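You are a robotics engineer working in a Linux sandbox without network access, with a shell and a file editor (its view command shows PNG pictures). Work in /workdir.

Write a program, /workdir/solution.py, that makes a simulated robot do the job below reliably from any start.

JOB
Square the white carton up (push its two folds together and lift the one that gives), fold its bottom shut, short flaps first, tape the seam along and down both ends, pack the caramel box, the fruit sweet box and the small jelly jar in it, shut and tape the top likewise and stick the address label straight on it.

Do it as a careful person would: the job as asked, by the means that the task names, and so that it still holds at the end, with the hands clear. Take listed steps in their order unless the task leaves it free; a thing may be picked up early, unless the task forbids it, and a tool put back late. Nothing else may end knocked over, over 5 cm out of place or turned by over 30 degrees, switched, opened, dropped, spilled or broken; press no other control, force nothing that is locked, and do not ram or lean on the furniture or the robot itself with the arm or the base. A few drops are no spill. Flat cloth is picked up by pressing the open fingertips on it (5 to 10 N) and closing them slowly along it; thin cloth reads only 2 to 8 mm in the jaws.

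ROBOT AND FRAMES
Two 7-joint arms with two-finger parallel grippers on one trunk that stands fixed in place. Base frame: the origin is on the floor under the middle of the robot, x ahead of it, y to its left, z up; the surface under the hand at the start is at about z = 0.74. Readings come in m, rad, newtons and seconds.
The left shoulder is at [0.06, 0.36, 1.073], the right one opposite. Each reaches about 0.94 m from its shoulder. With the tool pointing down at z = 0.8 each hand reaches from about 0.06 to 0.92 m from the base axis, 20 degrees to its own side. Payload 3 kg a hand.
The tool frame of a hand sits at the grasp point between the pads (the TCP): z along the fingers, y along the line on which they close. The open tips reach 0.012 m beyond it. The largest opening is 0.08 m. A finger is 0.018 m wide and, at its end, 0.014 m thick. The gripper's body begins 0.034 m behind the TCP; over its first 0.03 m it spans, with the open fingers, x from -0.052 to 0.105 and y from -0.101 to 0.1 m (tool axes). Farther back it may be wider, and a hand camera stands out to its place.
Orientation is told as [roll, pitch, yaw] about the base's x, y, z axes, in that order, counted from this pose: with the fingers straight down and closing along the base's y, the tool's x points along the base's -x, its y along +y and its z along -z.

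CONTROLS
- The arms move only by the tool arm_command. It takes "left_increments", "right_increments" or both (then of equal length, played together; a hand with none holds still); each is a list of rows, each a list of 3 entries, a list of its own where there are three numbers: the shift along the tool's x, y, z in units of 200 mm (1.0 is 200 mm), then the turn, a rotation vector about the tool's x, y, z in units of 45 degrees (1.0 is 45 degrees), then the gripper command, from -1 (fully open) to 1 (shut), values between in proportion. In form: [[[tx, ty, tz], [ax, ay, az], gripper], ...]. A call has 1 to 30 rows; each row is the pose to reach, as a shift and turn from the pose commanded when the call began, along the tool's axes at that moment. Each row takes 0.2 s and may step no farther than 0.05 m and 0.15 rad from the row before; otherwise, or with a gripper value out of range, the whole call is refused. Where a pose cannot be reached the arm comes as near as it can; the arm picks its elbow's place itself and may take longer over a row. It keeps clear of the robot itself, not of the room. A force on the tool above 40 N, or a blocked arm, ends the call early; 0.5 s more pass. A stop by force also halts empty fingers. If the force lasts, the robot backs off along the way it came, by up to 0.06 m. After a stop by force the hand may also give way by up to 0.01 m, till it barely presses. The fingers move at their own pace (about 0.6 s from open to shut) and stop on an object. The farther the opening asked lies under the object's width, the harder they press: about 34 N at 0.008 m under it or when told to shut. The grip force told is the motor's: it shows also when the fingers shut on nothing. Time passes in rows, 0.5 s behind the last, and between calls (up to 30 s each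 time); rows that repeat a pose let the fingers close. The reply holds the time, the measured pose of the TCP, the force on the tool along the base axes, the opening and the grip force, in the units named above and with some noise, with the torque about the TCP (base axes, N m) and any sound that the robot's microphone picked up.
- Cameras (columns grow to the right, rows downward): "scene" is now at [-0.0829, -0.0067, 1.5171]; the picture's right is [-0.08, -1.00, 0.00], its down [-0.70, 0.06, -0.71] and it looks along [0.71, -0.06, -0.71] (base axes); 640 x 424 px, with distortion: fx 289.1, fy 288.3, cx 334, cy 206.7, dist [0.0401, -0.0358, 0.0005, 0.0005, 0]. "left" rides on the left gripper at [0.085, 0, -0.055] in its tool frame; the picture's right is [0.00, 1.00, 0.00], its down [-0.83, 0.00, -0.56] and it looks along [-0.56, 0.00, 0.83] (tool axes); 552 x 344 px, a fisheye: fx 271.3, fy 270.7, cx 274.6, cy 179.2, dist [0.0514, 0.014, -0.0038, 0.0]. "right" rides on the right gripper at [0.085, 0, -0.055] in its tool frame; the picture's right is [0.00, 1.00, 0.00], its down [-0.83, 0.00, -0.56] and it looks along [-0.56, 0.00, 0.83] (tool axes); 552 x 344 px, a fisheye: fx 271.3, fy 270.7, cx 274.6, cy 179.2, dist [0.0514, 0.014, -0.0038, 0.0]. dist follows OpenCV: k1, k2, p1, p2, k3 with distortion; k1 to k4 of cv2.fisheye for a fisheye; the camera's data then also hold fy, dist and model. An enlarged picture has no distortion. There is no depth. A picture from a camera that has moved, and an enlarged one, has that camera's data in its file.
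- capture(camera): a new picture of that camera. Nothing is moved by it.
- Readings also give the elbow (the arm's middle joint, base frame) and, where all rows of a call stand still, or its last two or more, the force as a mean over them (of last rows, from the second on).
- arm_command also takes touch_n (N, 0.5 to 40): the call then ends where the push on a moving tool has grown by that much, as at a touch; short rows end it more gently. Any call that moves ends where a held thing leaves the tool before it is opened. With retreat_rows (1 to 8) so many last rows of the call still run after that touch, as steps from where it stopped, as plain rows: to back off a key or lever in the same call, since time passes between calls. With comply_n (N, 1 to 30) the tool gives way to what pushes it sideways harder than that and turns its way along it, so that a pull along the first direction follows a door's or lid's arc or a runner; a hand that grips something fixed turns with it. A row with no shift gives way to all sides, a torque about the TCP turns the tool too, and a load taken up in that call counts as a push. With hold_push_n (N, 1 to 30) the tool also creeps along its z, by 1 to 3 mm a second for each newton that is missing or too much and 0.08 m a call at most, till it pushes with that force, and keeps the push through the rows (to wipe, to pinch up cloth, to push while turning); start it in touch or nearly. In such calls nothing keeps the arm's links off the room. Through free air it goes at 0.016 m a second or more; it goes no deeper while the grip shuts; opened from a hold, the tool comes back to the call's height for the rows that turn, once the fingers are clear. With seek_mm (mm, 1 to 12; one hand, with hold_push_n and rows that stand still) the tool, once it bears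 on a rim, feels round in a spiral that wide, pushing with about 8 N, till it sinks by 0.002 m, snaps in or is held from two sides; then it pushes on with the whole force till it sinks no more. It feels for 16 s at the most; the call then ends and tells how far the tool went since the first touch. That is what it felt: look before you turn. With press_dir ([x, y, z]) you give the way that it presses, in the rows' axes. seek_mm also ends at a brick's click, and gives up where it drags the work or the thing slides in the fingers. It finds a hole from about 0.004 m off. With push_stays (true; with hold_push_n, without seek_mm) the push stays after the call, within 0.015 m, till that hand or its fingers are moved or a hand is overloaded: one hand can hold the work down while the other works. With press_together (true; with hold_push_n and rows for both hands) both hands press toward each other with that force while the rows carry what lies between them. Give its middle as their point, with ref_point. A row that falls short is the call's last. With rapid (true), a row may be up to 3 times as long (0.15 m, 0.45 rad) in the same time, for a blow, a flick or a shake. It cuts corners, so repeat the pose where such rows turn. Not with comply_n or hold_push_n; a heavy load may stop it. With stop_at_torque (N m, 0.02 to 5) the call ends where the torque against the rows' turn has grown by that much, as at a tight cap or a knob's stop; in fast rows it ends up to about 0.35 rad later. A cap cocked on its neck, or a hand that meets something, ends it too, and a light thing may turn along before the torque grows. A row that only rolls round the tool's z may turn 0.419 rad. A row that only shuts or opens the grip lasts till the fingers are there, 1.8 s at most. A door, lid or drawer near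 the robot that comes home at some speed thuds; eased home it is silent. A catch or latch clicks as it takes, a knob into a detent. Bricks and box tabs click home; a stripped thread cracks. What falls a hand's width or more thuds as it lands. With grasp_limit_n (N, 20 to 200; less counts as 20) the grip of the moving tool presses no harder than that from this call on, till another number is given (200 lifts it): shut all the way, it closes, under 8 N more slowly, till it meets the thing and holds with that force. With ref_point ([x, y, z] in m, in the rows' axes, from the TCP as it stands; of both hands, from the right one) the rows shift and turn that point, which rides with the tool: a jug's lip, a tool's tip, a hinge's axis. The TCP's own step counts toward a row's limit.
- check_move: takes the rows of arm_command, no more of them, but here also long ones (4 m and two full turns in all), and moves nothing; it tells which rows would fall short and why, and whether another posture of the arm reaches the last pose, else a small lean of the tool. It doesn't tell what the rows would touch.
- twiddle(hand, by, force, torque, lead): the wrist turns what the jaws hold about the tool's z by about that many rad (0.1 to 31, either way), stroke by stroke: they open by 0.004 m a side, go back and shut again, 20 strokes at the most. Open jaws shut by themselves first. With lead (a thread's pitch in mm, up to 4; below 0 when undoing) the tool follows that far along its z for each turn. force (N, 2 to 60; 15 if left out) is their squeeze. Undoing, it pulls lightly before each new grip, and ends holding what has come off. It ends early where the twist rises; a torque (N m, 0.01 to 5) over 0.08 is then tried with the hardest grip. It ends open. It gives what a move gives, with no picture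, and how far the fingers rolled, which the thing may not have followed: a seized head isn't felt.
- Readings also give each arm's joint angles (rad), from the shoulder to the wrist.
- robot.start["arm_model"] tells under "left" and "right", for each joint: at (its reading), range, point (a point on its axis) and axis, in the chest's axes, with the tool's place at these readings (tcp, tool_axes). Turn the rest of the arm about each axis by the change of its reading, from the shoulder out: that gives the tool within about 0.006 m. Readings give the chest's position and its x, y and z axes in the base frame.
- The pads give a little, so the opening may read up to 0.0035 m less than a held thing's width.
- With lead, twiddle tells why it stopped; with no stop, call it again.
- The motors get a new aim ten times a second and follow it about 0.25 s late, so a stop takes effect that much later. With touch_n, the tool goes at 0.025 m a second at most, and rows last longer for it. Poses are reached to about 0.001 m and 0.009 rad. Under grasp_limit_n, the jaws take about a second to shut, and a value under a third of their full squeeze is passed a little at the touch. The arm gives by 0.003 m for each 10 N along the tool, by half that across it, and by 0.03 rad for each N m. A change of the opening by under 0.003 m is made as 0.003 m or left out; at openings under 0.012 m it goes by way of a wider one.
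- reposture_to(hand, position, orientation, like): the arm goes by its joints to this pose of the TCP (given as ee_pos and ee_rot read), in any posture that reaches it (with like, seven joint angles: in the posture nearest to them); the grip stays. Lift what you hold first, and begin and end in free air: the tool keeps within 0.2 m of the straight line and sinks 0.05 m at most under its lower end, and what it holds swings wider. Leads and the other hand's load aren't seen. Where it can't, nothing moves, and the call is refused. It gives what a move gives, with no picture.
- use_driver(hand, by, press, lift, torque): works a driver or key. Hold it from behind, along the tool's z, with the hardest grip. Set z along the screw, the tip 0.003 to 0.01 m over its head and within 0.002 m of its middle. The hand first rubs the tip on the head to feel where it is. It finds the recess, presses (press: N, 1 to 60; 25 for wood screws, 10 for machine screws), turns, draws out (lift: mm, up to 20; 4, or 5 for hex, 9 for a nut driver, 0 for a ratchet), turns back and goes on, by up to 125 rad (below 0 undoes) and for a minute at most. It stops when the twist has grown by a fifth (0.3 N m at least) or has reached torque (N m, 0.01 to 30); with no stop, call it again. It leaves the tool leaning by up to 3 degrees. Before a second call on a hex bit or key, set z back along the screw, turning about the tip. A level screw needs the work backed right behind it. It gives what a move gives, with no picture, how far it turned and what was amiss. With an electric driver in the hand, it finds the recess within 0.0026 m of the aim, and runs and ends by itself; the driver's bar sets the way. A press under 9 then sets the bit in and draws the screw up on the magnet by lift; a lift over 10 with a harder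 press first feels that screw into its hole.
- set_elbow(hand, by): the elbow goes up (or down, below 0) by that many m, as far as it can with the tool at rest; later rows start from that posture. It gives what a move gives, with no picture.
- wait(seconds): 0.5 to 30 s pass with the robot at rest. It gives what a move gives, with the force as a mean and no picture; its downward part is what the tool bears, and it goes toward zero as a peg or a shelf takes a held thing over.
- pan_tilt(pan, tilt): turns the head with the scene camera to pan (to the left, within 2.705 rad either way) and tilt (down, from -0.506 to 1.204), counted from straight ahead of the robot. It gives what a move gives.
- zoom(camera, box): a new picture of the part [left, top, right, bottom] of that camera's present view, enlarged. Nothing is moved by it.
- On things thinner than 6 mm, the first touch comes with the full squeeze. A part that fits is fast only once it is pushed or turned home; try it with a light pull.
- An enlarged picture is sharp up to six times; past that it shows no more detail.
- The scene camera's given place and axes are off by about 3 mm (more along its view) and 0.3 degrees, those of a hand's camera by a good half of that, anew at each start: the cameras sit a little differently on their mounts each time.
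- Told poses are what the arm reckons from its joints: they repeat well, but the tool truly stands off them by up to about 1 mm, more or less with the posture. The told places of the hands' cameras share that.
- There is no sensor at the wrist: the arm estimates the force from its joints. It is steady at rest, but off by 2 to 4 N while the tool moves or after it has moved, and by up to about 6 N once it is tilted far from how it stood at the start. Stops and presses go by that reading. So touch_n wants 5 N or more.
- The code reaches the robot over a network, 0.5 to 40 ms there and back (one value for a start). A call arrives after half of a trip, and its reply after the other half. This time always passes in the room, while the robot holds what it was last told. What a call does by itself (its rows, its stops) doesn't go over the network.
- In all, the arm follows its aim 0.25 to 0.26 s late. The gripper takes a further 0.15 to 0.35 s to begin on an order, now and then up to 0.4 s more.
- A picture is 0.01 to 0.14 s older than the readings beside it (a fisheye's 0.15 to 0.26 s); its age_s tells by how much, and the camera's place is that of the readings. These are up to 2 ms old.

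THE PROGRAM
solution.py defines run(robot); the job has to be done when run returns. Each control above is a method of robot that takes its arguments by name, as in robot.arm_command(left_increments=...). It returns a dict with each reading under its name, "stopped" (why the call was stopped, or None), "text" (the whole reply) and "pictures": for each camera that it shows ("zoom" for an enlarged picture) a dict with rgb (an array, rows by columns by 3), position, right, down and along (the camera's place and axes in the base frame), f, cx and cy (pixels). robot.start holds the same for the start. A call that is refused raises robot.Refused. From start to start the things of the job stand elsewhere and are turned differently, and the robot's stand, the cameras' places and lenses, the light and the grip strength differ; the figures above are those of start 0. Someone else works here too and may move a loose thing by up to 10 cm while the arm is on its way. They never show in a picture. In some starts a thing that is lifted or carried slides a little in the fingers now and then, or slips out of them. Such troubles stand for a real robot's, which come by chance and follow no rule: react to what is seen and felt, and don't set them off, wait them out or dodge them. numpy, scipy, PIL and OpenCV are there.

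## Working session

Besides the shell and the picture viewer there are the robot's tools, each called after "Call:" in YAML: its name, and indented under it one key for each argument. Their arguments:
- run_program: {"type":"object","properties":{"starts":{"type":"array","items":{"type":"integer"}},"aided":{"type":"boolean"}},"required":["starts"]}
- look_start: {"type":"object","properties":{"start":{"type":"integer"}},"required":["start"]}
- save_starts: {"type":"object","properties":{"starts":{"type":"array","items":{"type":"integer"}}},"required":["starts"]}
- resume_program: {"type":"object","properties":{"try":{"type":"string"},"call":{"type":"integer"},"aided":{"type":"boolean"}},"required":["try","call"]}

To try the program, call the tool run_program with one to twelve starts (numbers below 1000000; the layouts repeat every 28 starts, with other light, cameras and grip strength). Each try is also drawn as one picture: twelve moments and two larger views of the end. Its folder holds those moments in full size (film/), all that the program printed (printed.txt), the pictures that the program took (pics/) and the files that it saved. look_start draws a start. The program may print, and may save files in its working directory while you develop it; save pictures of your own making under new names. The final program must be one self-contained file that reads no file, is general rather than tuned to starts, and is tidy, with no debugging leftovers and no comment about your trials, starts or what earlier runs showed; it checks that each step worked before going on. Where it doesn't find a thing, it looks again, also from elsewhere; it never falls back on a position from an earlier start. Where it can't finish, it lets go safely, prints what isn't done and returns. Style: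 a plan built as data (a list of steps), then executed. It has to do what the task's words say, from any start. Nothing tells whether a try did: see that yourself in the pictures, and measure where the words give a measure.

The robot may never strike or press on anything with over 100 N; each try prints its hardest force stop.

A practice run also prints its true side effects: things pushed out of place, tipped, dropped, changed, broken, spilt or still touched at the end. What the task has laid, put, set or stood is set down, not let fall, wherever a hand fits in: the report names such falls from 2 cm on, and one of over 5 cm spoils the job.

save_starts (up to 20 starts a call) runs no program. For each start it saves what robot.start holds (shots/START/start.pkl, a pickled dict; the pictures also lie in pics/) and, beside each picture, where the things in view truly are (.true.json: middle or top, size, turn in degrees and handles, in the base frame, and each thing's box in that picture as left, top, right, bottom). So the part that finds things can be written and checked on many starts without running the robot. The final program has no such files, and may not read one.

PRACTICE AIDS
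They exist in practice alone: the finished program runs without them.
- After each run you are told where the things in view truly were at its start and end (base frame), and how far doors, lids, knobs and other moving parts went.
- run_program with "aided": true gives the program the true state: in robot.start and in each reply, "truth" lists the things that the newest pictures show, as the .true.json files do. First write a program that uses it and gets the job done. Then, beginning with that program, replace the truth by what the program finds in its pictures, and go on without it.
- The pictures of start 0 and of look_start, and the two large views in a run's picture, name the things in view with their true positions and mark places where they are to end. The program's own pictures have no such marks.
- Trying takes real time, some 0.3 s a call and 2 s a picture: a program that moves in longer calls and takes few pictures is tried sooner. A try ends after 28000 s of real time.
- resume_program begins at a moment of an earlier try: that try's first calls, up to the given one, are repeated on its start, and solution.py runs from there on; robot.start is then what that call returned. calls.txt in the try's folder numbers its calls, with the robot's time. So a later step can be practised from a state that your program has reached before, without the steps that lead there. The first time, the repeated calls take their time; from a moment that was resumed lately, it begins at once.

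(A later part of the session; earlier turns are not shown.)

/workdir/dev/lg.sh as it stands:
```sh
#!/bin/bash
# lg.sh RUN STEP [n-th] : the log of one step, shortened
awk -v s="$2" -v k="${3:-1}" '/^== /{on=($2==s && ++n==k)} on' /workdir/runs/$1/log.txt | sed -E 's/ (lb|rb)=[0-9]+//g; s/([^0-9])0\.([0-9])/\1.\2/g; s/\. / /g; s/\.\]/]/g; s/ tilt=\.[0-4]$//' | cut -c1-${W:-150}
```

```bash
cd /workdir && W=200 dev/lg.sh 058_start8 11; cat src/g_steps.py
```

```text
== 11 tape the bottom #187 t=398 real 0
#189 sight [.577 .086] [-53.7 .1 0 .8 -5.4 -6.3] .87 ERR 1,1/-.2 bb=43 fb=43 th=90.6 c=[.576 .085 .879] yaw=-53.5
#199 confirm [.574 .091] [-53 -.4 0 -.6 -6.6 -6.6] .78 ERR -2,5/.4 bb=43 fb=43 th=90.6 c=[.576 .085 .879] yaw=-53.4
#201 held rol [166 0 -55] w=21.9 M=-.16 off [-1 -0 -0] F [-1 -1 13] [ 1 -0 -7] bb=86 fb=87 th=90.6 c=[.576 .085 .879] yaw=-53.5
#203 bear .0002 rol [136 -0 -54] w=21.9 M=-.90 off [-1 -0 -1] F [-3 -1 17] [ 7 -3 -6] th=90.6 c=[.576 .085 .879] yaw=-53.5
#204 rolled [120 15] .5 rol [119 0 16] w=21.9 M=-.18 off [-1 -1 -1] F [-3 -1 17] [ 2 -0 -5] th=90.6 c=[.576 .085 .879] yaw=-53.5
#205 bear .003 rol [123 1 10] w=21.9 M=-.27 off [-1 -1 -2] F [-3 -1 17] [ 1 1 -3] th=90.6 c=[.576 .085 .879] yaw=-53.5
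#206 bear .0031 rol [123 0 9] w=21.9 M=.16 off [-1 -0 -1] F [-2 -1 17] [4 0 4] th=90.6 c=[.576 .085 .879] yaw=-53.5
#207 rolled [40 10] .2 rol [39 -0 10] w=21.9 M=-.12 off [-1 -1 -1] F [-3 -1 18] [ 2 -0 -5] fb=91 th=90.6 c=[.576 .085 .879] yaw=-53.5
#213 steady 2 .8 .0264 F [ 1 2 -1] [ 1 -1 -5] fb=91 th=90.6 c=[.575 .085 .879] yaw=-53.4
#216 rolled [-0 6] .6 rol [-2 0 10] w=22.2 M=.09 off [-1 -1 -1] F [ 2 1 25] [3 1 9] fb=91 th=90.6 c=[.576 .086 .879] yaw=-53.5
#217 rolled [-49 5] -1.1 rol [-46 1 11] w=21.9 M=-.87 off [-2 0 -1] F [ 3 1 25] [1 1 8] fb=91 th=90.6 c=[.576 .086 .879] yaw=-53.4
#218 rolled [-92 4] -1.3 rol [-89 0 9] w=22.2 M=-1.04 off [-2 -0 -2] F [ 3 1 25] [2 1 2] fb=91 th=90.6 c=[.576 .086 .879] yaw=-53.4
  NOTE #219 right hand out of reach, approached as far as the arm can: row 14 (row 14: the arm would meet the other arm; short by .004 m and .0 rad) right joints allow a turn about the tool's z of: [1
#219 rolled [-144 -8] .1 rol [-144 0 3] w=21.9 M=-.16 off [-1 -0 -2] F [ 3 1 25] [-1 -1 -6] fb=91 th=90.6 c=[.576 .086 .879] yaw=-53.3
#220 bear .0057 rol [-130 1 7] w=21.9 M=-.01 off [-1 -1 -1] F [ 3 1 25] [ 1 -1 -6] fb=91 th=90.6 c=[.576 .086 .879] yaw=-53.3
#221 bear .0096 rol [-127 1 7] w=21.9 M=-.05 off [-1 -0 -1] F [ 3 1 25] [ 0 -1 -5] fb=91 th=90.6 c=[.576 .086 .879] yaw=-53.3
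#222 bear .01 rol [-126 1 7] w=21.9 M=.26 off [-2 -1 -1] F [ 3 1 24] [-5 -1 -2] fb=91 th=90.6 c=[.576 .086 .879] yaw=-53.3
#223 rolled [-120 -56] -18.4 rol [-127 -0 6] w=21.9 M=.02 off [-1 -0 -1] F [ 3 2 25] [ 0 -2 -4] th=90.5 c=[.576 .086 .879] yaw=-53.4
FAILED 11 #223 the tape gun is caught ['roll']
# ---------------------------------------------------------------- the steps

SETTING_TIME = 20    # seconds for which a crease is held so that it springs back less


# Where the flat carton is clear of the gun, where it is opened and where it then stands;
# where the gun lay, where it can be gripped, where it waits and whether that is elsewhere; balls that fill the room for the work.
Layout = namedtuple('Layout', 'clear flat bench home berth parking aside needed')


def footprint(place, x, y):
    """Points just over the table that fill these ranges."""
    return plane(placed([block(x, y, (0.01, 0.01))], laid(*place))[0], 0.02).reshape(-1, 3)


def survey(job):
    job.search(*list(THINGS)[1:])


def gun_blocks(place):
    return placed(THINGS['tape gun'].blocks, laid(*place))


def gun_fits(rig, place):
    """Whether the gun can lie at this place with room for the hand round its handle."""
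    pose, grip = laid(*place), laid(*place) @ GUN_GRIP
    balls = np.vstack([[(*GUN_GRIP.at(*ball[:3]), ball[3] + 0.014) for ball in HAND_BALLS], GUN_BALLS])
    return ((rig.gaps(pose.all(balls), ['table', 'tape gun']) > balls[:, 3]).all()
            and (distance(rig.room['table'], pose.all(GUN_BALLS) - Z * 0.2) < -0.04).all()
            and bool(rig.imagine(['tape gun'], carried(GUN_BALLS, GUN_GRIP)).ways('right', [[above(grip), grip, grip + 0.01 * X]], ['arm', 'table'])))


def gun_berth(rig, near, reach=0.1, yaws=(0,)):
    """The nearest place at which the gun fits."""
    for shift in sorted(product(steps(-reach, reach, 0.01), steps(-reach, reach, 0.01), yaws), key=lambda shift: norm(shift / vec(1, 1, 150))):
        if gun_fits(rig, near + shift):
            return near + shift
    raise Failed('there is no room to grip the tape gun')


def swept(rig, **ways):
    """The balls that the arms sweep low over the table along these ways."""
    balls = np.vstack([np.c_[middles.reshape(-1, 3), np.tile(radii, len(middles))]
                       for hand, way in ways.items() for middles, radii in [rig.balls(hand, way.track, way.opening)]])
    return balls[balls[:, 2] - balls[:, 3] < TABLE + 0.08]


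def rehearse(rig, place):
    """How awkward the work is with the carton at this place, and the room that the arms need before it is packed."""
    gun, stages = carried(GUN_BALLS, GUN_GRIP), []
    for height in (BOTTOM_UP, UPRIGHT):
        bare, half, shut = (Carton(place, height, *flaps) for flaps in ((0, 0), (90, 0), (90, 90)))
        legs = tape_legs(shut, GUN_GRIP)
        if height == BOTTOM_UP:
            stages += [(shut, [], flip_paths(shut))]
        else:
            stages += [(bare, [], {'left': [packing_path(bare, name, BERTHS[name].grip)], 'right': [[rest('right')]]}) for name in GOODS]
        stages += [(shut, gun, {'left': [path[1:] for path in steady_paths(shut)], 'right': [sum(legs, [])]}),
                   (shut, gun, {'left': [straddle_path(shut)], 'right': [sum(legs[:3], [])]}),
                   (half, [], long_flap_paths(half)), (bare, [], short_flap_paths(bare))]
    cost, needed = 0, []
    for carton, load, paths in stages:
        trial = rig.imagine(['tape gun'] if load else [], load, carton=carton.blocks())
        pairs = trial.pairs(paths, ['carton'])
        if not pairs:
            return np.inf, None
        cost += pairs[0].cost
        if carton.height == BOTTOM_UP:
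            needed.append(swept(trial, left=pairs[0].left, right=pairs[0].right))
    return cost, np.vstack(needed)


def cheapest(options):
    return min(options, key=lambda option: option[0], default=(np.inf, None, None))


def choose_bench(rig, table, berth):
    """The best of the likely places for the standing carton: how awkward it is, the room that it needs, and the place."""
    benches = [vec(*table.at(depth - 0.373, y, 0)[:2], yaw)
               for depth, y, yaw in product((0.105, 0.125, 0.145), steps(-0.4, 0.4, 0.025), (-49, -53, -57, -61))]
    benches.sort(key=lambda place: norm((place - (0.57, 0.35 * place[0] - 0.165, -56)) / (0.08, 0.06, 8)))
    free = (place for place in benches if place[1] < min(0.12, 0.8 * place[0] - 0.37)
            and rig.gaps(footprint(place, (-0.13, 0.13), (-0.09, 0.09)), ['table']).min() > 0.04
            and ('tape gun' not in rig.room or gun_fits(rig.imagine(carton=Carton(place - 0.015 * Y, BOTTOM_UP).blocks()), berth)))
    rated = ((*rehearse(rig, place), place) for place in islice(free, 24))
    return cheapest(islice((option for option in rated if option[0] < np.inf), 2))


def flat_area(place):
    return footprint(place, FOLDS, (-0.14, 0.14))


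def flat_places(rig, table, lying):
    """Places to which the flat carton can be slid from where it lies, the nearest first."""
    places = [vec(*table.at(depth - 0.373, y, 0)[:2], lying[2] + yaw)
              for depth, y, yaw in product(steps(0.11, 0.25, 0.02), steps(-0.1, 0.36, 0.015), (0, -8, 8, -16))]
    least = min(0.012, rig.gaps(flat_area(lying), ['table']).min()) - 0.004
    for place in sorted([lying, *places], key=lambda place: norm((place - lying) / (1, 1, 100))):
        if all(rig.gaps(flat_area(passed), ['table']).min() > least for passed in np.linspace(place, lying, 10)):
            yield place


def choose_flat(rig, table, lying, bench):
    """The best of the near places for opening the carton: how awkward it is, the room that it needs, and the place."""
    def rated():
        free = (place for place in flat_places(rig, table, lying)
                if rig.hand_gap('right', opening_paths(laid(*place))['right'][0], ['table']) > 0.03)
        for place in islice(free, 0, 90, 3):
            for pair in rig.pairs(opening_paths(laid(*place)))[:1]:
                for cost, hand, way in stand_up_ways(rig, laid(*place), 90, bench)[:1]:
                    yield (pair.cost + cost + 8 * norm((place - lying) / (1, 1, 100)),
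                           np.vstack([swept(rig, left=pair.left), swept(rig, **{hand: way})]), place)

    return cheapest(islice(rated(), 6))


def lay_out(job, aside):
    """The places for the work, with the gun left near its own place or set aside, and how awkward they are."""
    table, lying, home = laid(*job.places['table']), job.places['flat carton'], job.places['tape gun']
    rig = job.rig.imagine([*GOODS, 'flat carton', 'tape gun'])

    def with_gun(place):
        return rig.imagine(**{'tape gun': gun_blocks(place)})

    clear, berth = lying, gun_berth(rig, home)
    cost, needed, bench = choose_bench(rig if aside else with_gun(berth), table, berth)
    if bench is None:
        return np.inf, None
    parking = berth
    if aside:
        work = (placed([block((-0.2, 0.28), (-0.11, 0.11), (0, 0.3))], laid(*bench))
                + placed([block((-0.3, 0.3), (-0.05, 0.5), (0, 0.02))], laid(*home)))
        parking = gun_berth(rig.imagine(work=work), berth, 0.4, (0, 40, -40, 80))
        clear = next((place for place in flat_places(with_gun(home), table, lying)
                      if distance(gun_blocks(berth), flat_area(place)).min() > 0.025), lying)
    further, more, flat = choose_flat(with_gun(parking if aside else home), table, clear, bench)
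    job.log('benches', round(cost, 1), round(further, 1))
    if flat is None:
        return np.inf, None
    points = np.vstack([*map(flat_area, (lying, (lying + flat) / 2, clear, flat)), footprint(bench, (-0.24, 0.2), (-0.12, 0.12))])
    return cost + further + 2 * aside, Layout(clear, flat, bench, home, berth, parking, aside,
                                              np.vstack([needed, more, np.insert(points, 3, 0, axis=1)]))


def plan_places(job):
    options = [lay_out(job, False)]
    if options[0][0] > 16:
        options.append(lay_out(job, True))
    job.layout = cheapest(options)[1]
    if job.layout is None:
        raise Failed('there is no place where both arms can work on the carton')
    job.log('places', job.layoutlog())


def stand_up_ways(rig, flat, angle, bench):
    """The best way of each hand that can stand the carton up, the better one first."""
    return sorted((way.cost, hand, way) for hand in HANDS
                  for way in rig.ways(hand, stand_up_paths(flat, angle, bench, hand), ['arm', 'carton'], 0.1)[:1])


def lies_free(job, name, place, margin):
    """Whether one of the goods at this place is so far from the room needed for the work."""
    needed = job.layout.needed
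    return (distance(placed(goods_blocks(name), laid(*place)), needed[:, :3]) > needed[:, 3] + margin).all()


def shift_goods(job, name, suits):
    """Moves one of the goods to a free spot that suits: if possible one from which it can be packed."""
    rig, table, (length, width, _) = job.rig, laid(*job.places['table']), GOODS[name] / 2

    def remoteness(spot):
        beyond = norm(spot[:2] - (SHOULDER * FLIP['left'])[:2]) - (0.84 if name == JAR else 0.755)
        return (beyond > 0) * (1 + 10 * beyond + abs(spot[2]) / 45) + norm((spot - table.at(0 if name == JAR else -0.4, 0.8, 0))[:2])

    spots = [vec(*table.at(x, y, 0)[:2], heading(table.R[:, 0]) + yaw)
             for x, y, yaw in product(steps(-0.31, 0.1, 0.025), steps(0.1, 0.64, 0.025), (0, 45, -45, 90))]
    spots = list(islice((spot for spot in sorted(spots, key=remoteness) if suits(spot)
                         and rig.gaps(footprint(spot, (-length, length), (-width, width)), ['table', name]).min() > 0.05), 0, 60, 5))
    job.log('spots', name, len(spots), spots[:1])
    if not spots:
        raise Failed('there is no room to set the %s aside' % name)
    if 'left' not in job.held:
        slants = product((-22, 22, 45), [0]) if name == JAR else product((0, 22, -22, 45), (0, 12, -12))
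        grips = [goods_grip(name, pitch, roll, offset, play)
                 for pitch, roll in sorted(slants, key=lambda s: abs(s[0]) + 4 * abs(s[1])) for play in (0.02, 0.01)
                 for offset in ((0,) if name == JAR else (0, 0.025, -0.025))]
        job.take('left', name, grips, 0.02, (0,) if name == JAR else (0, 28, -28))
    job.put('left', [spot + (0, 0, spin) for spot in spots for spin in range(0, 360, LOADS[name].period)])


def packable(rig, name, place):
    """Whether one of the goods can be taken from this place with the grip that it is packed with."""
    grips = [laid(*(place + Z * spin)) @ BERTHS[name].grip for spin in range(0, 360, LOADS[name].period)]
    return bool(rig.ways('left', [[above(grip), grip, grip + 0.01 * X] for grip in grips], ['arm', name], 1))


def clear_goods(job):
    """Sets aside the goods that lie in the way or could not be packed from where they lie."""
    for name in (JAR, CARAMEL, FRUIT):
        later = job.rig.imagine(['flat carton'], carton=Carton(job.layout.bench, UPRIGHT).blocks())
        if not (name in later.room and lies_free(job, name, job.places[name], 0.02) and packable(later, name, job.places[name])):
            shift_goods(job, name, lambda spot: lies_free(job, name, spot, 0.03))


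def slide_carton(job, goal=None):
    if 'tube' not in job.places:
        job.rig.park('right')
        job.slide('left', 'flat carton', job.layout.flat if goal is None else goal, (0.085, 0, 0.012), 7)


def overbend(job, hand_at, angle):
    """Bends the lying carton far past square by its upper wall, lets the creases set, and eases it back."""
    rig = job.rig
    rig.press('right', rig.fitted('right', [hand_at(a) for a in (angle, angle, *steps(angle, 114, 1.8))], Z), -Z, 7)
    angle = 114
    for _ in range(4):
        if angle < 130:
            rig.play({'right': [pose - Z * 0.001 for pose in rig.fitted('right', [hand_at(a) for a in steps(angle, 134, 1)], Z)]}, touch_n=14)
            angle = min(range(110, 135), key=lambda a: norm((hand_at(a).p - rig.pose('right').p)[:2]))
            job.log('bent', angle, (rig.pose('right').p - hand_at(angle).p)[2])
    rig.robot.wait(seconds=SETTING_TIME)
    rig.play({'right': rig.fitted('right', [hand_at(a) + Z * 0.0002 * (angle - a) for a in steps(angle, 82, 1.2)], Z)})
    job.rise('right', 0.03)


def open_carton(job):
    """Pushes the folds together and lifts the right one."""
    if 'tube' in job.places:
        return
    rig = job.rig
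    rig.approach_both(opening_paths(laid(*job.places['flat carton'])), ['flat carton'])
    place, share = fit([rig.view(hand) for hand in HANDS], lambda *at: THINGS['flat carton'].outline.moved(laid(*at)),
                       job.places['flat carton'], vec(0.01, 0.01, 2), 0.016)
    job.log('find', 'flat carton', place, 0, share)
    if share < 0.5:
        raise Failed('the flat carton is no longer where it was')
    flat = laid(*place)
    u, force = flat.R[:, 0], 19 + 4 * job.failures[open_carton]
    rig.move_both({hand: paths[0][1] + Z * 0.005 for hand, paths in opening_paths(flat).items()}, 0.005, touch_n=12)
    job.lower('left', backstop(flat, 8), 0.004, 6)
    rig.move('right', lifted_fold(flat, 2) + u * 0.012, step=0.004, touch_n=12)
    rig.move('right', lifted_fold(flat, 2) - u * 0.025, step=0.003, touch_n=8)
    flat = flat + u * ((rig.pose('left').p - flat.p) @ u + 0.131)

    def give(angle):
        job.log('arc', angle, (rig.pose('right').p - lifted_fold(flat, angle).p) @ flat.R)
        return (lifted_fold(flat, angle).p - rig.pose('right').p) @ u

    for first, last in ((2, 2), (2, 4), (4, 7), (7, 18)):
        rig.press('right', rig.fitted('right', [lifted_fold(flat, a) for a in np.geomspace(first, last, 9)], u), -u, force)
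        if not -0.004 < give(last) < 0.025:
            raise Failed('the fold does not give')
    rig.play({'right': [lifted_fold(flat, a) - u * 0.003 for a in steps(19, 45, 1.6)]}, touch_n=12)
    if abs(give(45)) > 0.015:
        raise Failed('the carton does not open')
    rig.move('left', rig.pose('left').turned(turn(flat.R[:, 1], -17), rig.pose('left').at(TIP_HALF, 0, TIP)) + Z * 0.001)
    rig.play({'right': [lifted_fold(flat, a) for a in steps(46, 75, 1.6)]})
    rig.press('right', [lifted_fold(flat, a) for a in steps(75, 84, 0.6)], -Z, 8)
    job.log('arc', 84, (rig.pose('right').p - lifted_fold(flat, 84).p) @ flat.R)
    rig.move('left', *(rig.pose('left') - u * out + Z * up for out, up in ((0.02, 0.03), (0.05, 0.1), (0.2, 0.15))))
    job.note_tube(*place_of(flat), 90)
    del rig.room['flat carton']
    overbend(job, lambda angle: lifted_fold(flat, angle), 84)


def sight_tube(job):
    """Measures where the opened carton lies and how far it is open."""
    rig, guess = job.rig, job.places['tube']
    for hand in HANDS:
        job.aim(hand, laid(*guess[:3]).at(0, 0, 0.12), 0.4)
    views = [rig.view(hand) for hand in HANDS]
    values, share = max((fit(views, lying_tube, [*guess[:3], angle], vec(0.02, 0.02, 8, 10), 0.03) for angle in (90, 75, 60, 45)),
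                        key=lambda found: found[1])
    job.log('tube', values, share)
    job.note_tube(*values)
    return laid(*values[:3]), values[3]


def square_carton(job):
    rig = job.rig
    for least in (87, 85, 83, 80):
        flat, angle = sight_tube(job)
        if angle > least:
            return
        rig.park('left')
        turns = (0, -30, 30, -60)
        toward = turns[rig.approach('right', [[on_tube(flat, angle, t) + Z * 0.03, *(on_tube(flat, a, t) for a in steps(angle, 134, 10))]
                                              for t in turns], ['carton'], 0.1)]
        job.lower('right', on_tube(flat, angle, toward), 0.002, 5)
        overbend(job, lambda a: on_tube(flat, a, toward), angle)
    raise Failed('the carton does not stay square')


def stand_carton_up(job):
    rig = job.rig
    flat, angle = laid(*job.places['tube'][:3]), job.places['tube'][3]
    ways = stand_up_ways(rig, flat, angle, job.layout.bench)
    if not ways:
        raise Failed('no arm can stand the carton up')
    hand = ways[0][1]
    paths = stand_up_paths(flat, angle, job.layout.bench, hand)
    rig.park(other(hand))
    before, pinch, *carry, down = paths[rig.approach(hand, paths, ['carton'], 0.1)]
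    rig.move(hand, pinch, step=0.01)
    rig.jaws(hand, 0, grasp_limit_n=20)
    job.log('pinch', hand, rig.width(hand))
    if not 0.001 < rig.width(hand) < 0.008:
        rig.jaws(hand, pinch.opening)
        rig.move(hand, before)
        raise Failed('the flap is not in the fingers')
    rig.move(hand, *carry, step=0.012)
    job.log('carried', rig.width(hand))
    job.lower(hand, down, 0.006, 5)
    job.log('down')
    rig.jaws(hand, 0.03)
    job.rise(hand, 0.06)
    job.note_carton(job.layout.bench, BOTTOM_UP)


def fold_short_flaps(job):
    rig = job.rig
    paths, carton = job.close_in(short_flap_paths), job.carton
    if not rig.play({hand: between(path[:-4], 0.006) for hand, path in paths.items()}, touch_n=18):
        rig.play({hand: between(path[-5:], 0.001) for hand, path in paths.items()}, touch_n=8)
    job.log('folded')
    rig.robot.wait(seconds=SETTING_TIME)
    rig.retrace(paths, 29)
    rig.move_both({hand: rig.pose(hand) + carton.u * SIDE[hand] * 0.07 + Z * 0.02 for hand in HANDS})
    job.note_carton(carton.place, carton.height, 92)


def fold_long_flaps(job):
    rig = job.rig
    paths, carton = job.close_in(long_flap_paths), job.carton
    rig.play({hand: between(path, 0.006) for hand, path in paths.items()}, touch_n=18)
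    job.log('folded')
    short_by = max((rig.pose(hand).p - path[-1].p)[2] for hand, path in paths.items())
    rig.retrace(paths, 14)
    rig.move_both({hand: rig.pose(hand) - carton.w * SIDE[hand] * 0.03 + Z * 0.04 for hand in HANDS})
    if short_by > 0.02:
        raise Failed('the long flaps catch on the short ones')
    job.note_carton(carton.place, carton.height, 92, 50)


def slide_gun(job, goal):
    job.rig.park('left')
    if norm((goal - job.places['tape gun'])[:2]) > 0.012:
        job.slide('right', 'tape gun', goal, GUN_HUB, 10)


def take_gun(job):
    if 'right' in job.held:
        return
    slide_gun(job, gun_berth(job.rig, job.places['tape gun']))
    job.take('right', 'tape gun', [GUN_GRIP])


def carry_gun(job, goal):
    take_gun(job)
    job.put('right', [goal])


def park_gun(job):
    if job.layout.aside:
        slide_carton(job, job.layout.clear)
        carry_gun(job, job.layout.parking)


def hold_down(job, path, force):
    rig = job.rig
    rig.move('left', path[-1] + Z * 0.004, step=0.004, touch_n=force)
    rig.press('left', [rig.pose('left')] * 5, -Z, force, push_stays=True)


def bear(job, aimed, pose, way, face):
    """Presses the roller this way on a face that should pass through the point; tells how much deeper the face lies."""
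    rig, depth = job.rig, 0
    for _ in range(6):
        goal = pose + way * depth
        rig.play({'right': between([aimed, goal], 0.003) + [goal]}, aimed)
        found = (rig.pose('right').at(*job.held['right'][1].inverse().at(*GUN_ROLLER)) - face) @ way + ROLLER
        job.log('bear', found, job.gunlog())
        if found < depth + 0.002:
            return goal, found
        aimed, depth = goal, found
    raise Failed('the roller does not find the carton')


def roll(job, aimed, leg, shift):
    path = between([aimed, *(pose + shift for pose in leg)], 0.005)
    if job.rig.play({'right': path}, aimed, touch_n=20):
        raise Failed('the tape gun is caught')
    return path[-1]


def change_hold(job, ahead):
    """Moves the left hand from the seam to where the right arm does not meet it on the path ahead."""
    rig, paths = job.rig, steady_paths(job.carton)
    job.rise('left', 0.05)
    theirs = rig.balls('right', follow('right', between([rig.pose('right'), *ahead]), rig.joints('right')[None])[0][0, ::2])
    rated = [(way.cost + crowding(apart(*theirs, *rig.balls('left', way.track[-1:], way.opening))), way)
             for way in rig.ways('left', paths, ['carton'])]
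    for cost, way in sorted(rated, key=lambda option: option[0])[:24:2]:
        if cost < np.inf and rig.travel('left', way.track[0]):
            rig.jaws('left', way.opening)
            job.log('steady', way.index, round(cost, 1), apart(*theirs, *rig.balls('left', follow('left', paths[way.index], rig.joints('left')[None])[0][0, -1:])).min())
            return hold_down(job, paths[way.index], 25)
    raise Failed('the left hand finds no hold')


def tape_seam(job):
    rig = job.rig
    job.sight(['left'])
    carton, grip = job.carton, job.held['right'][1]
    legs, u = tape_legs(carton, grip), carton.u
    rig.park('left')
    pairs = rig.imagine([], rig.load['right'], carton=Carton(carton.place, carton.height, 90, 90).blocks()).pairs(
        {'left': [path[1:] for path in steady_paths(carton)], 'right': [sum(legs, [])]}, ['carton'])
    if not any(rig.travel('right', pair.right.track[0]) for pair in pairs[:20:5]):
        raise Failed('the arms find no way to tape the carton')
    job.check_hold('right')
    rig.approach('left', [straddle_path(carton)], ['carton'])
    job.confirm([rig.view('left'), rig.view('scene')])
    hold_down(job, straddle_path(carton), 18)
    job.note_carton(carton.place, carton.height, 92, 90)
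    job.log('held', job.gunlog())
    rig.move('right', *legs[0], step=0.004)
    aimed, along = bear(job, rig.pose('right'), legs[1][0], -u, carton.at(LONG + CARD, 0, 0))
    shift = -u * along
    aimed = roll(job, aimed, legs[1], shift)
    aimed, down = bear(job, aimed, legs[2][0] + shift, -Z, carton.at(0, 0, 0))
    shift = shift - Z * down
    roll(job, aimed, legs[2], shift)
    change_hold(job, sum(legs[3:], []))
    aimed = roll(job, rig.pose('right'), legs[3], shift)
    aimed, along = bear(job, aimed, legs[4][0] + shift, u, carton.at(-LONG - CARD, 0, 0) + shift)
    roll(job, aimed, legs[4], shift + u * along)
    rig.move('right', *legs[5], step=0.004)
    job.rise('left', 0.05)


def put_gun(job):
    job.rig.park('left')
    if 'right' in job.held:
        job.put('right', [job.layout.parking, job.places['tape gun']])


def shift_parcel(job):
    """Slides the taped carton to the left if it stands where the gun belongs."""
    rig, left = job.rig, laid(*job.places['table']).R[:, 1]
    for _ in range(4):
        carton = job.carton
        by = next((by for by in steps(0, 0.3, 0.02)
                   if gun_fits(rig.imagine(carton=Carton(carton.place + left * by, UPRIGHT, 90, 90).blocks()), job.layout.berth)), 0)
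        if not by:
            return
        job.log('benches', 'parcel', round(by, 2))
        rig.park('right')
        paths = drag_paths(carton.pose, carton.pose + left * (by + 0.025), (0, 0, 0), 0.08)[::4]
        job.drag('left', paths[rig.approach('left', paths, ['carton'], 0.1)], 12)
        job.note_carton(carton.place + left * (by + 0.025), UPRIGHT, 92, 90)
        job.sight(['left'])
    raise Failed('the carton does not slide along')


def fetch_gun(job):
    if job.layout.aside:
        carry_gun(job, job.layout.berth)


def return_gun(job):
    slide_gun(job, job.layout.home)


def check_tape(job):
    rig, carton = job.rig, job.carton
    for hand in HANDS:
        out = SIDE[hand] * carton.u
        target = carton.at(SIDE[hand] * LONG, 0, 0)
        rig.approach(hand, [[Pose(target + o * 0.12 + Z * 0.12, leaning(o, 12, o), 0.08)] for a in (0, 25, -25, 45, -45) for o in [turn(Z, a) @ out]],
                     dislike=0.1)
        line = np.array([carton.at(SIDE[hand] * along, 0, 0) for along in steps(0, 0.11, 0.01)]
                        + [target + out * CARD - Z * down for down in steps(0.012, 0.04, 0.007)])
        brown = tint(rig.view(hand).colours(line[:, None] + vec(-0.055, -0.012, 0.012, 0.055)[:, None] * carton.w), 0, 2)
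        job.log('tape', (brown[:, 1:3].min(1) - brown[:, ::3].max(1)).min())
        if not (brown[:, 1:3].min(1) - brown[:, ::3].max(1) > 0.3).all():
            raise Failed('the tape does not cover the seam and both ends')


def flip_carton(job):
    rig = job.rig
    paths, carton = job.close_in(flip_paths), job.carton
    rig.move_both({hand: paths[hand][1] + carton.u * SIDE[hand] * 0.006 for hand in HANDS}, 0.006)
    rig.move_both({hand: paths[hand][1] for hand in HANDS}, 0.001, touch_n=8)
    rig.play({hand: [rig.pose(hand)] * 10 for hand in HANDS}, hold_push_n=14, press_together=True)
    rig.play({hand: rig.fitted(hand, paths[hand][1:-1], carton.u) for hand in HANDS}, hold_push_n=14, press_together=True)
    job.log('down')
    rig.move_both({hand: paths[hand][-1] for hand in HANDS}, 0.002)
    job.log('free')
    job.note_carton(carton.place, UPRIGHT)


def pack(job, name):
    rig = job.rig
    if 'left' not in job.held:
        if not packable(rig, name, job.places[name]):
            shift_goods(job, name, lambda spot: norm((spot - job.carton.place)[:2]) > 0.3)
        job.take('left', name, [BERTHS[name].grip])
    views = job.sight(['right'])
    rig.park('right')
    rig.approach('left', [packing_path(job.carton, name, job.held['left'][1])], ['carton', 'table'])
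    job.check_hold('left')
    job.note_carton(job.confirm(views + [rig.views['left']]), UPRIGHT)
    path = packing_path(job.carton, name, job.held['left'][1])
    rig.move('left', *path[:-1], step=0.005, touch_n=8)
    high = job.lower('left', path[-1], 0.002)
    job.log('lowered', high)
    job.let_go('left', GOODS[name][1] + 0.012)
    now = rig.pose('left')
    rig.move('left', now - now.R[:, 2] * 0.01 + Z * 0.01, step=0.003)
    rig.move('left', now + Z * 0.04, now + Z * 0.24, step=0.01)
    rig.view('left')
    job.log('out', job.goodslog())


def take_label(job):
    rig = job.rig
    rig.park('left')
    styles = [style for style in PINCHES if any(way.cost < 1.5 for way in rig.ways('right', label_paths(job.carton, style), ['carton']))]
    index, (over, before, pinch, lifted, away) = job.reach_for('right', 'label', lambda label: [pinch_path(label, style) for style in styles], 0.2)
    job.pinch = styles[index]
    job.log('benches', job.pinch)
    rig.move('right', over, before)
    rig.move('right', pinch, lifted, step=0.004, touch_n=8)
    rig.jaws('right', 0, grasp_limit_n=200)
    job.log('pinched', rig.width('right'), job.labellog())
    rig.move('right', away.jaws(0), step=0.005)
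    job.log('drawn', rig.width('right'), job.labellog())
    rig.load['right'] = [(x, 0, z, 0.03) for x in (-0.015, 0.015) for z in (0.035, 0.08)]


def stick_label(job):
    rig = job.rig
    job.sight(['left'])
    rig.park('left')
    paths = label_paths(job.carton, job.pinch)
    index = rig.approach('right', paths, ['carton'])
    over, *lay, away = paths[index]
    job.log('over', index, job.labellog())
    rig.view('scene')
    rig.view('scene', [rig.pose('right').at(0, 0, 0.05) + vec(*p) for p in oblong(0.1, 0.1, 0)])
    rig.view('right')
    rig.move('right', over, *lay, step=0.004)
    job.log('laid')
    rig.jaws('right', 0.012)
    rig.move('right', away.jaws(0.012), step=0.003)
    rig.load['right'] = []


def press_label(job):
    rig, carton = job.rig, job.carton
    rig.park('right')
    paths = [[tip_at(carton.at(along, LABEL_ASIDE, height), axes(-Z, s * carton.u), -Z, 0.03) for along in (-0.038, 0, 0.038) for height in (0.015, 0)]
             for s in (1, -1)]
    path = paths[rig.approach('left', [[path[0] + Z * 0.1, *path] for path in paths], ['carton'])]
    for over, touch in zip(path[::2], path[1::2]):
        rig.move('left', over)
        job.lower('left', touch, 0.004)
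        rig.move('left', over)
    job.rise('left', 0.1)
    job.sight()
    job.log('label', job.stucklog())
```

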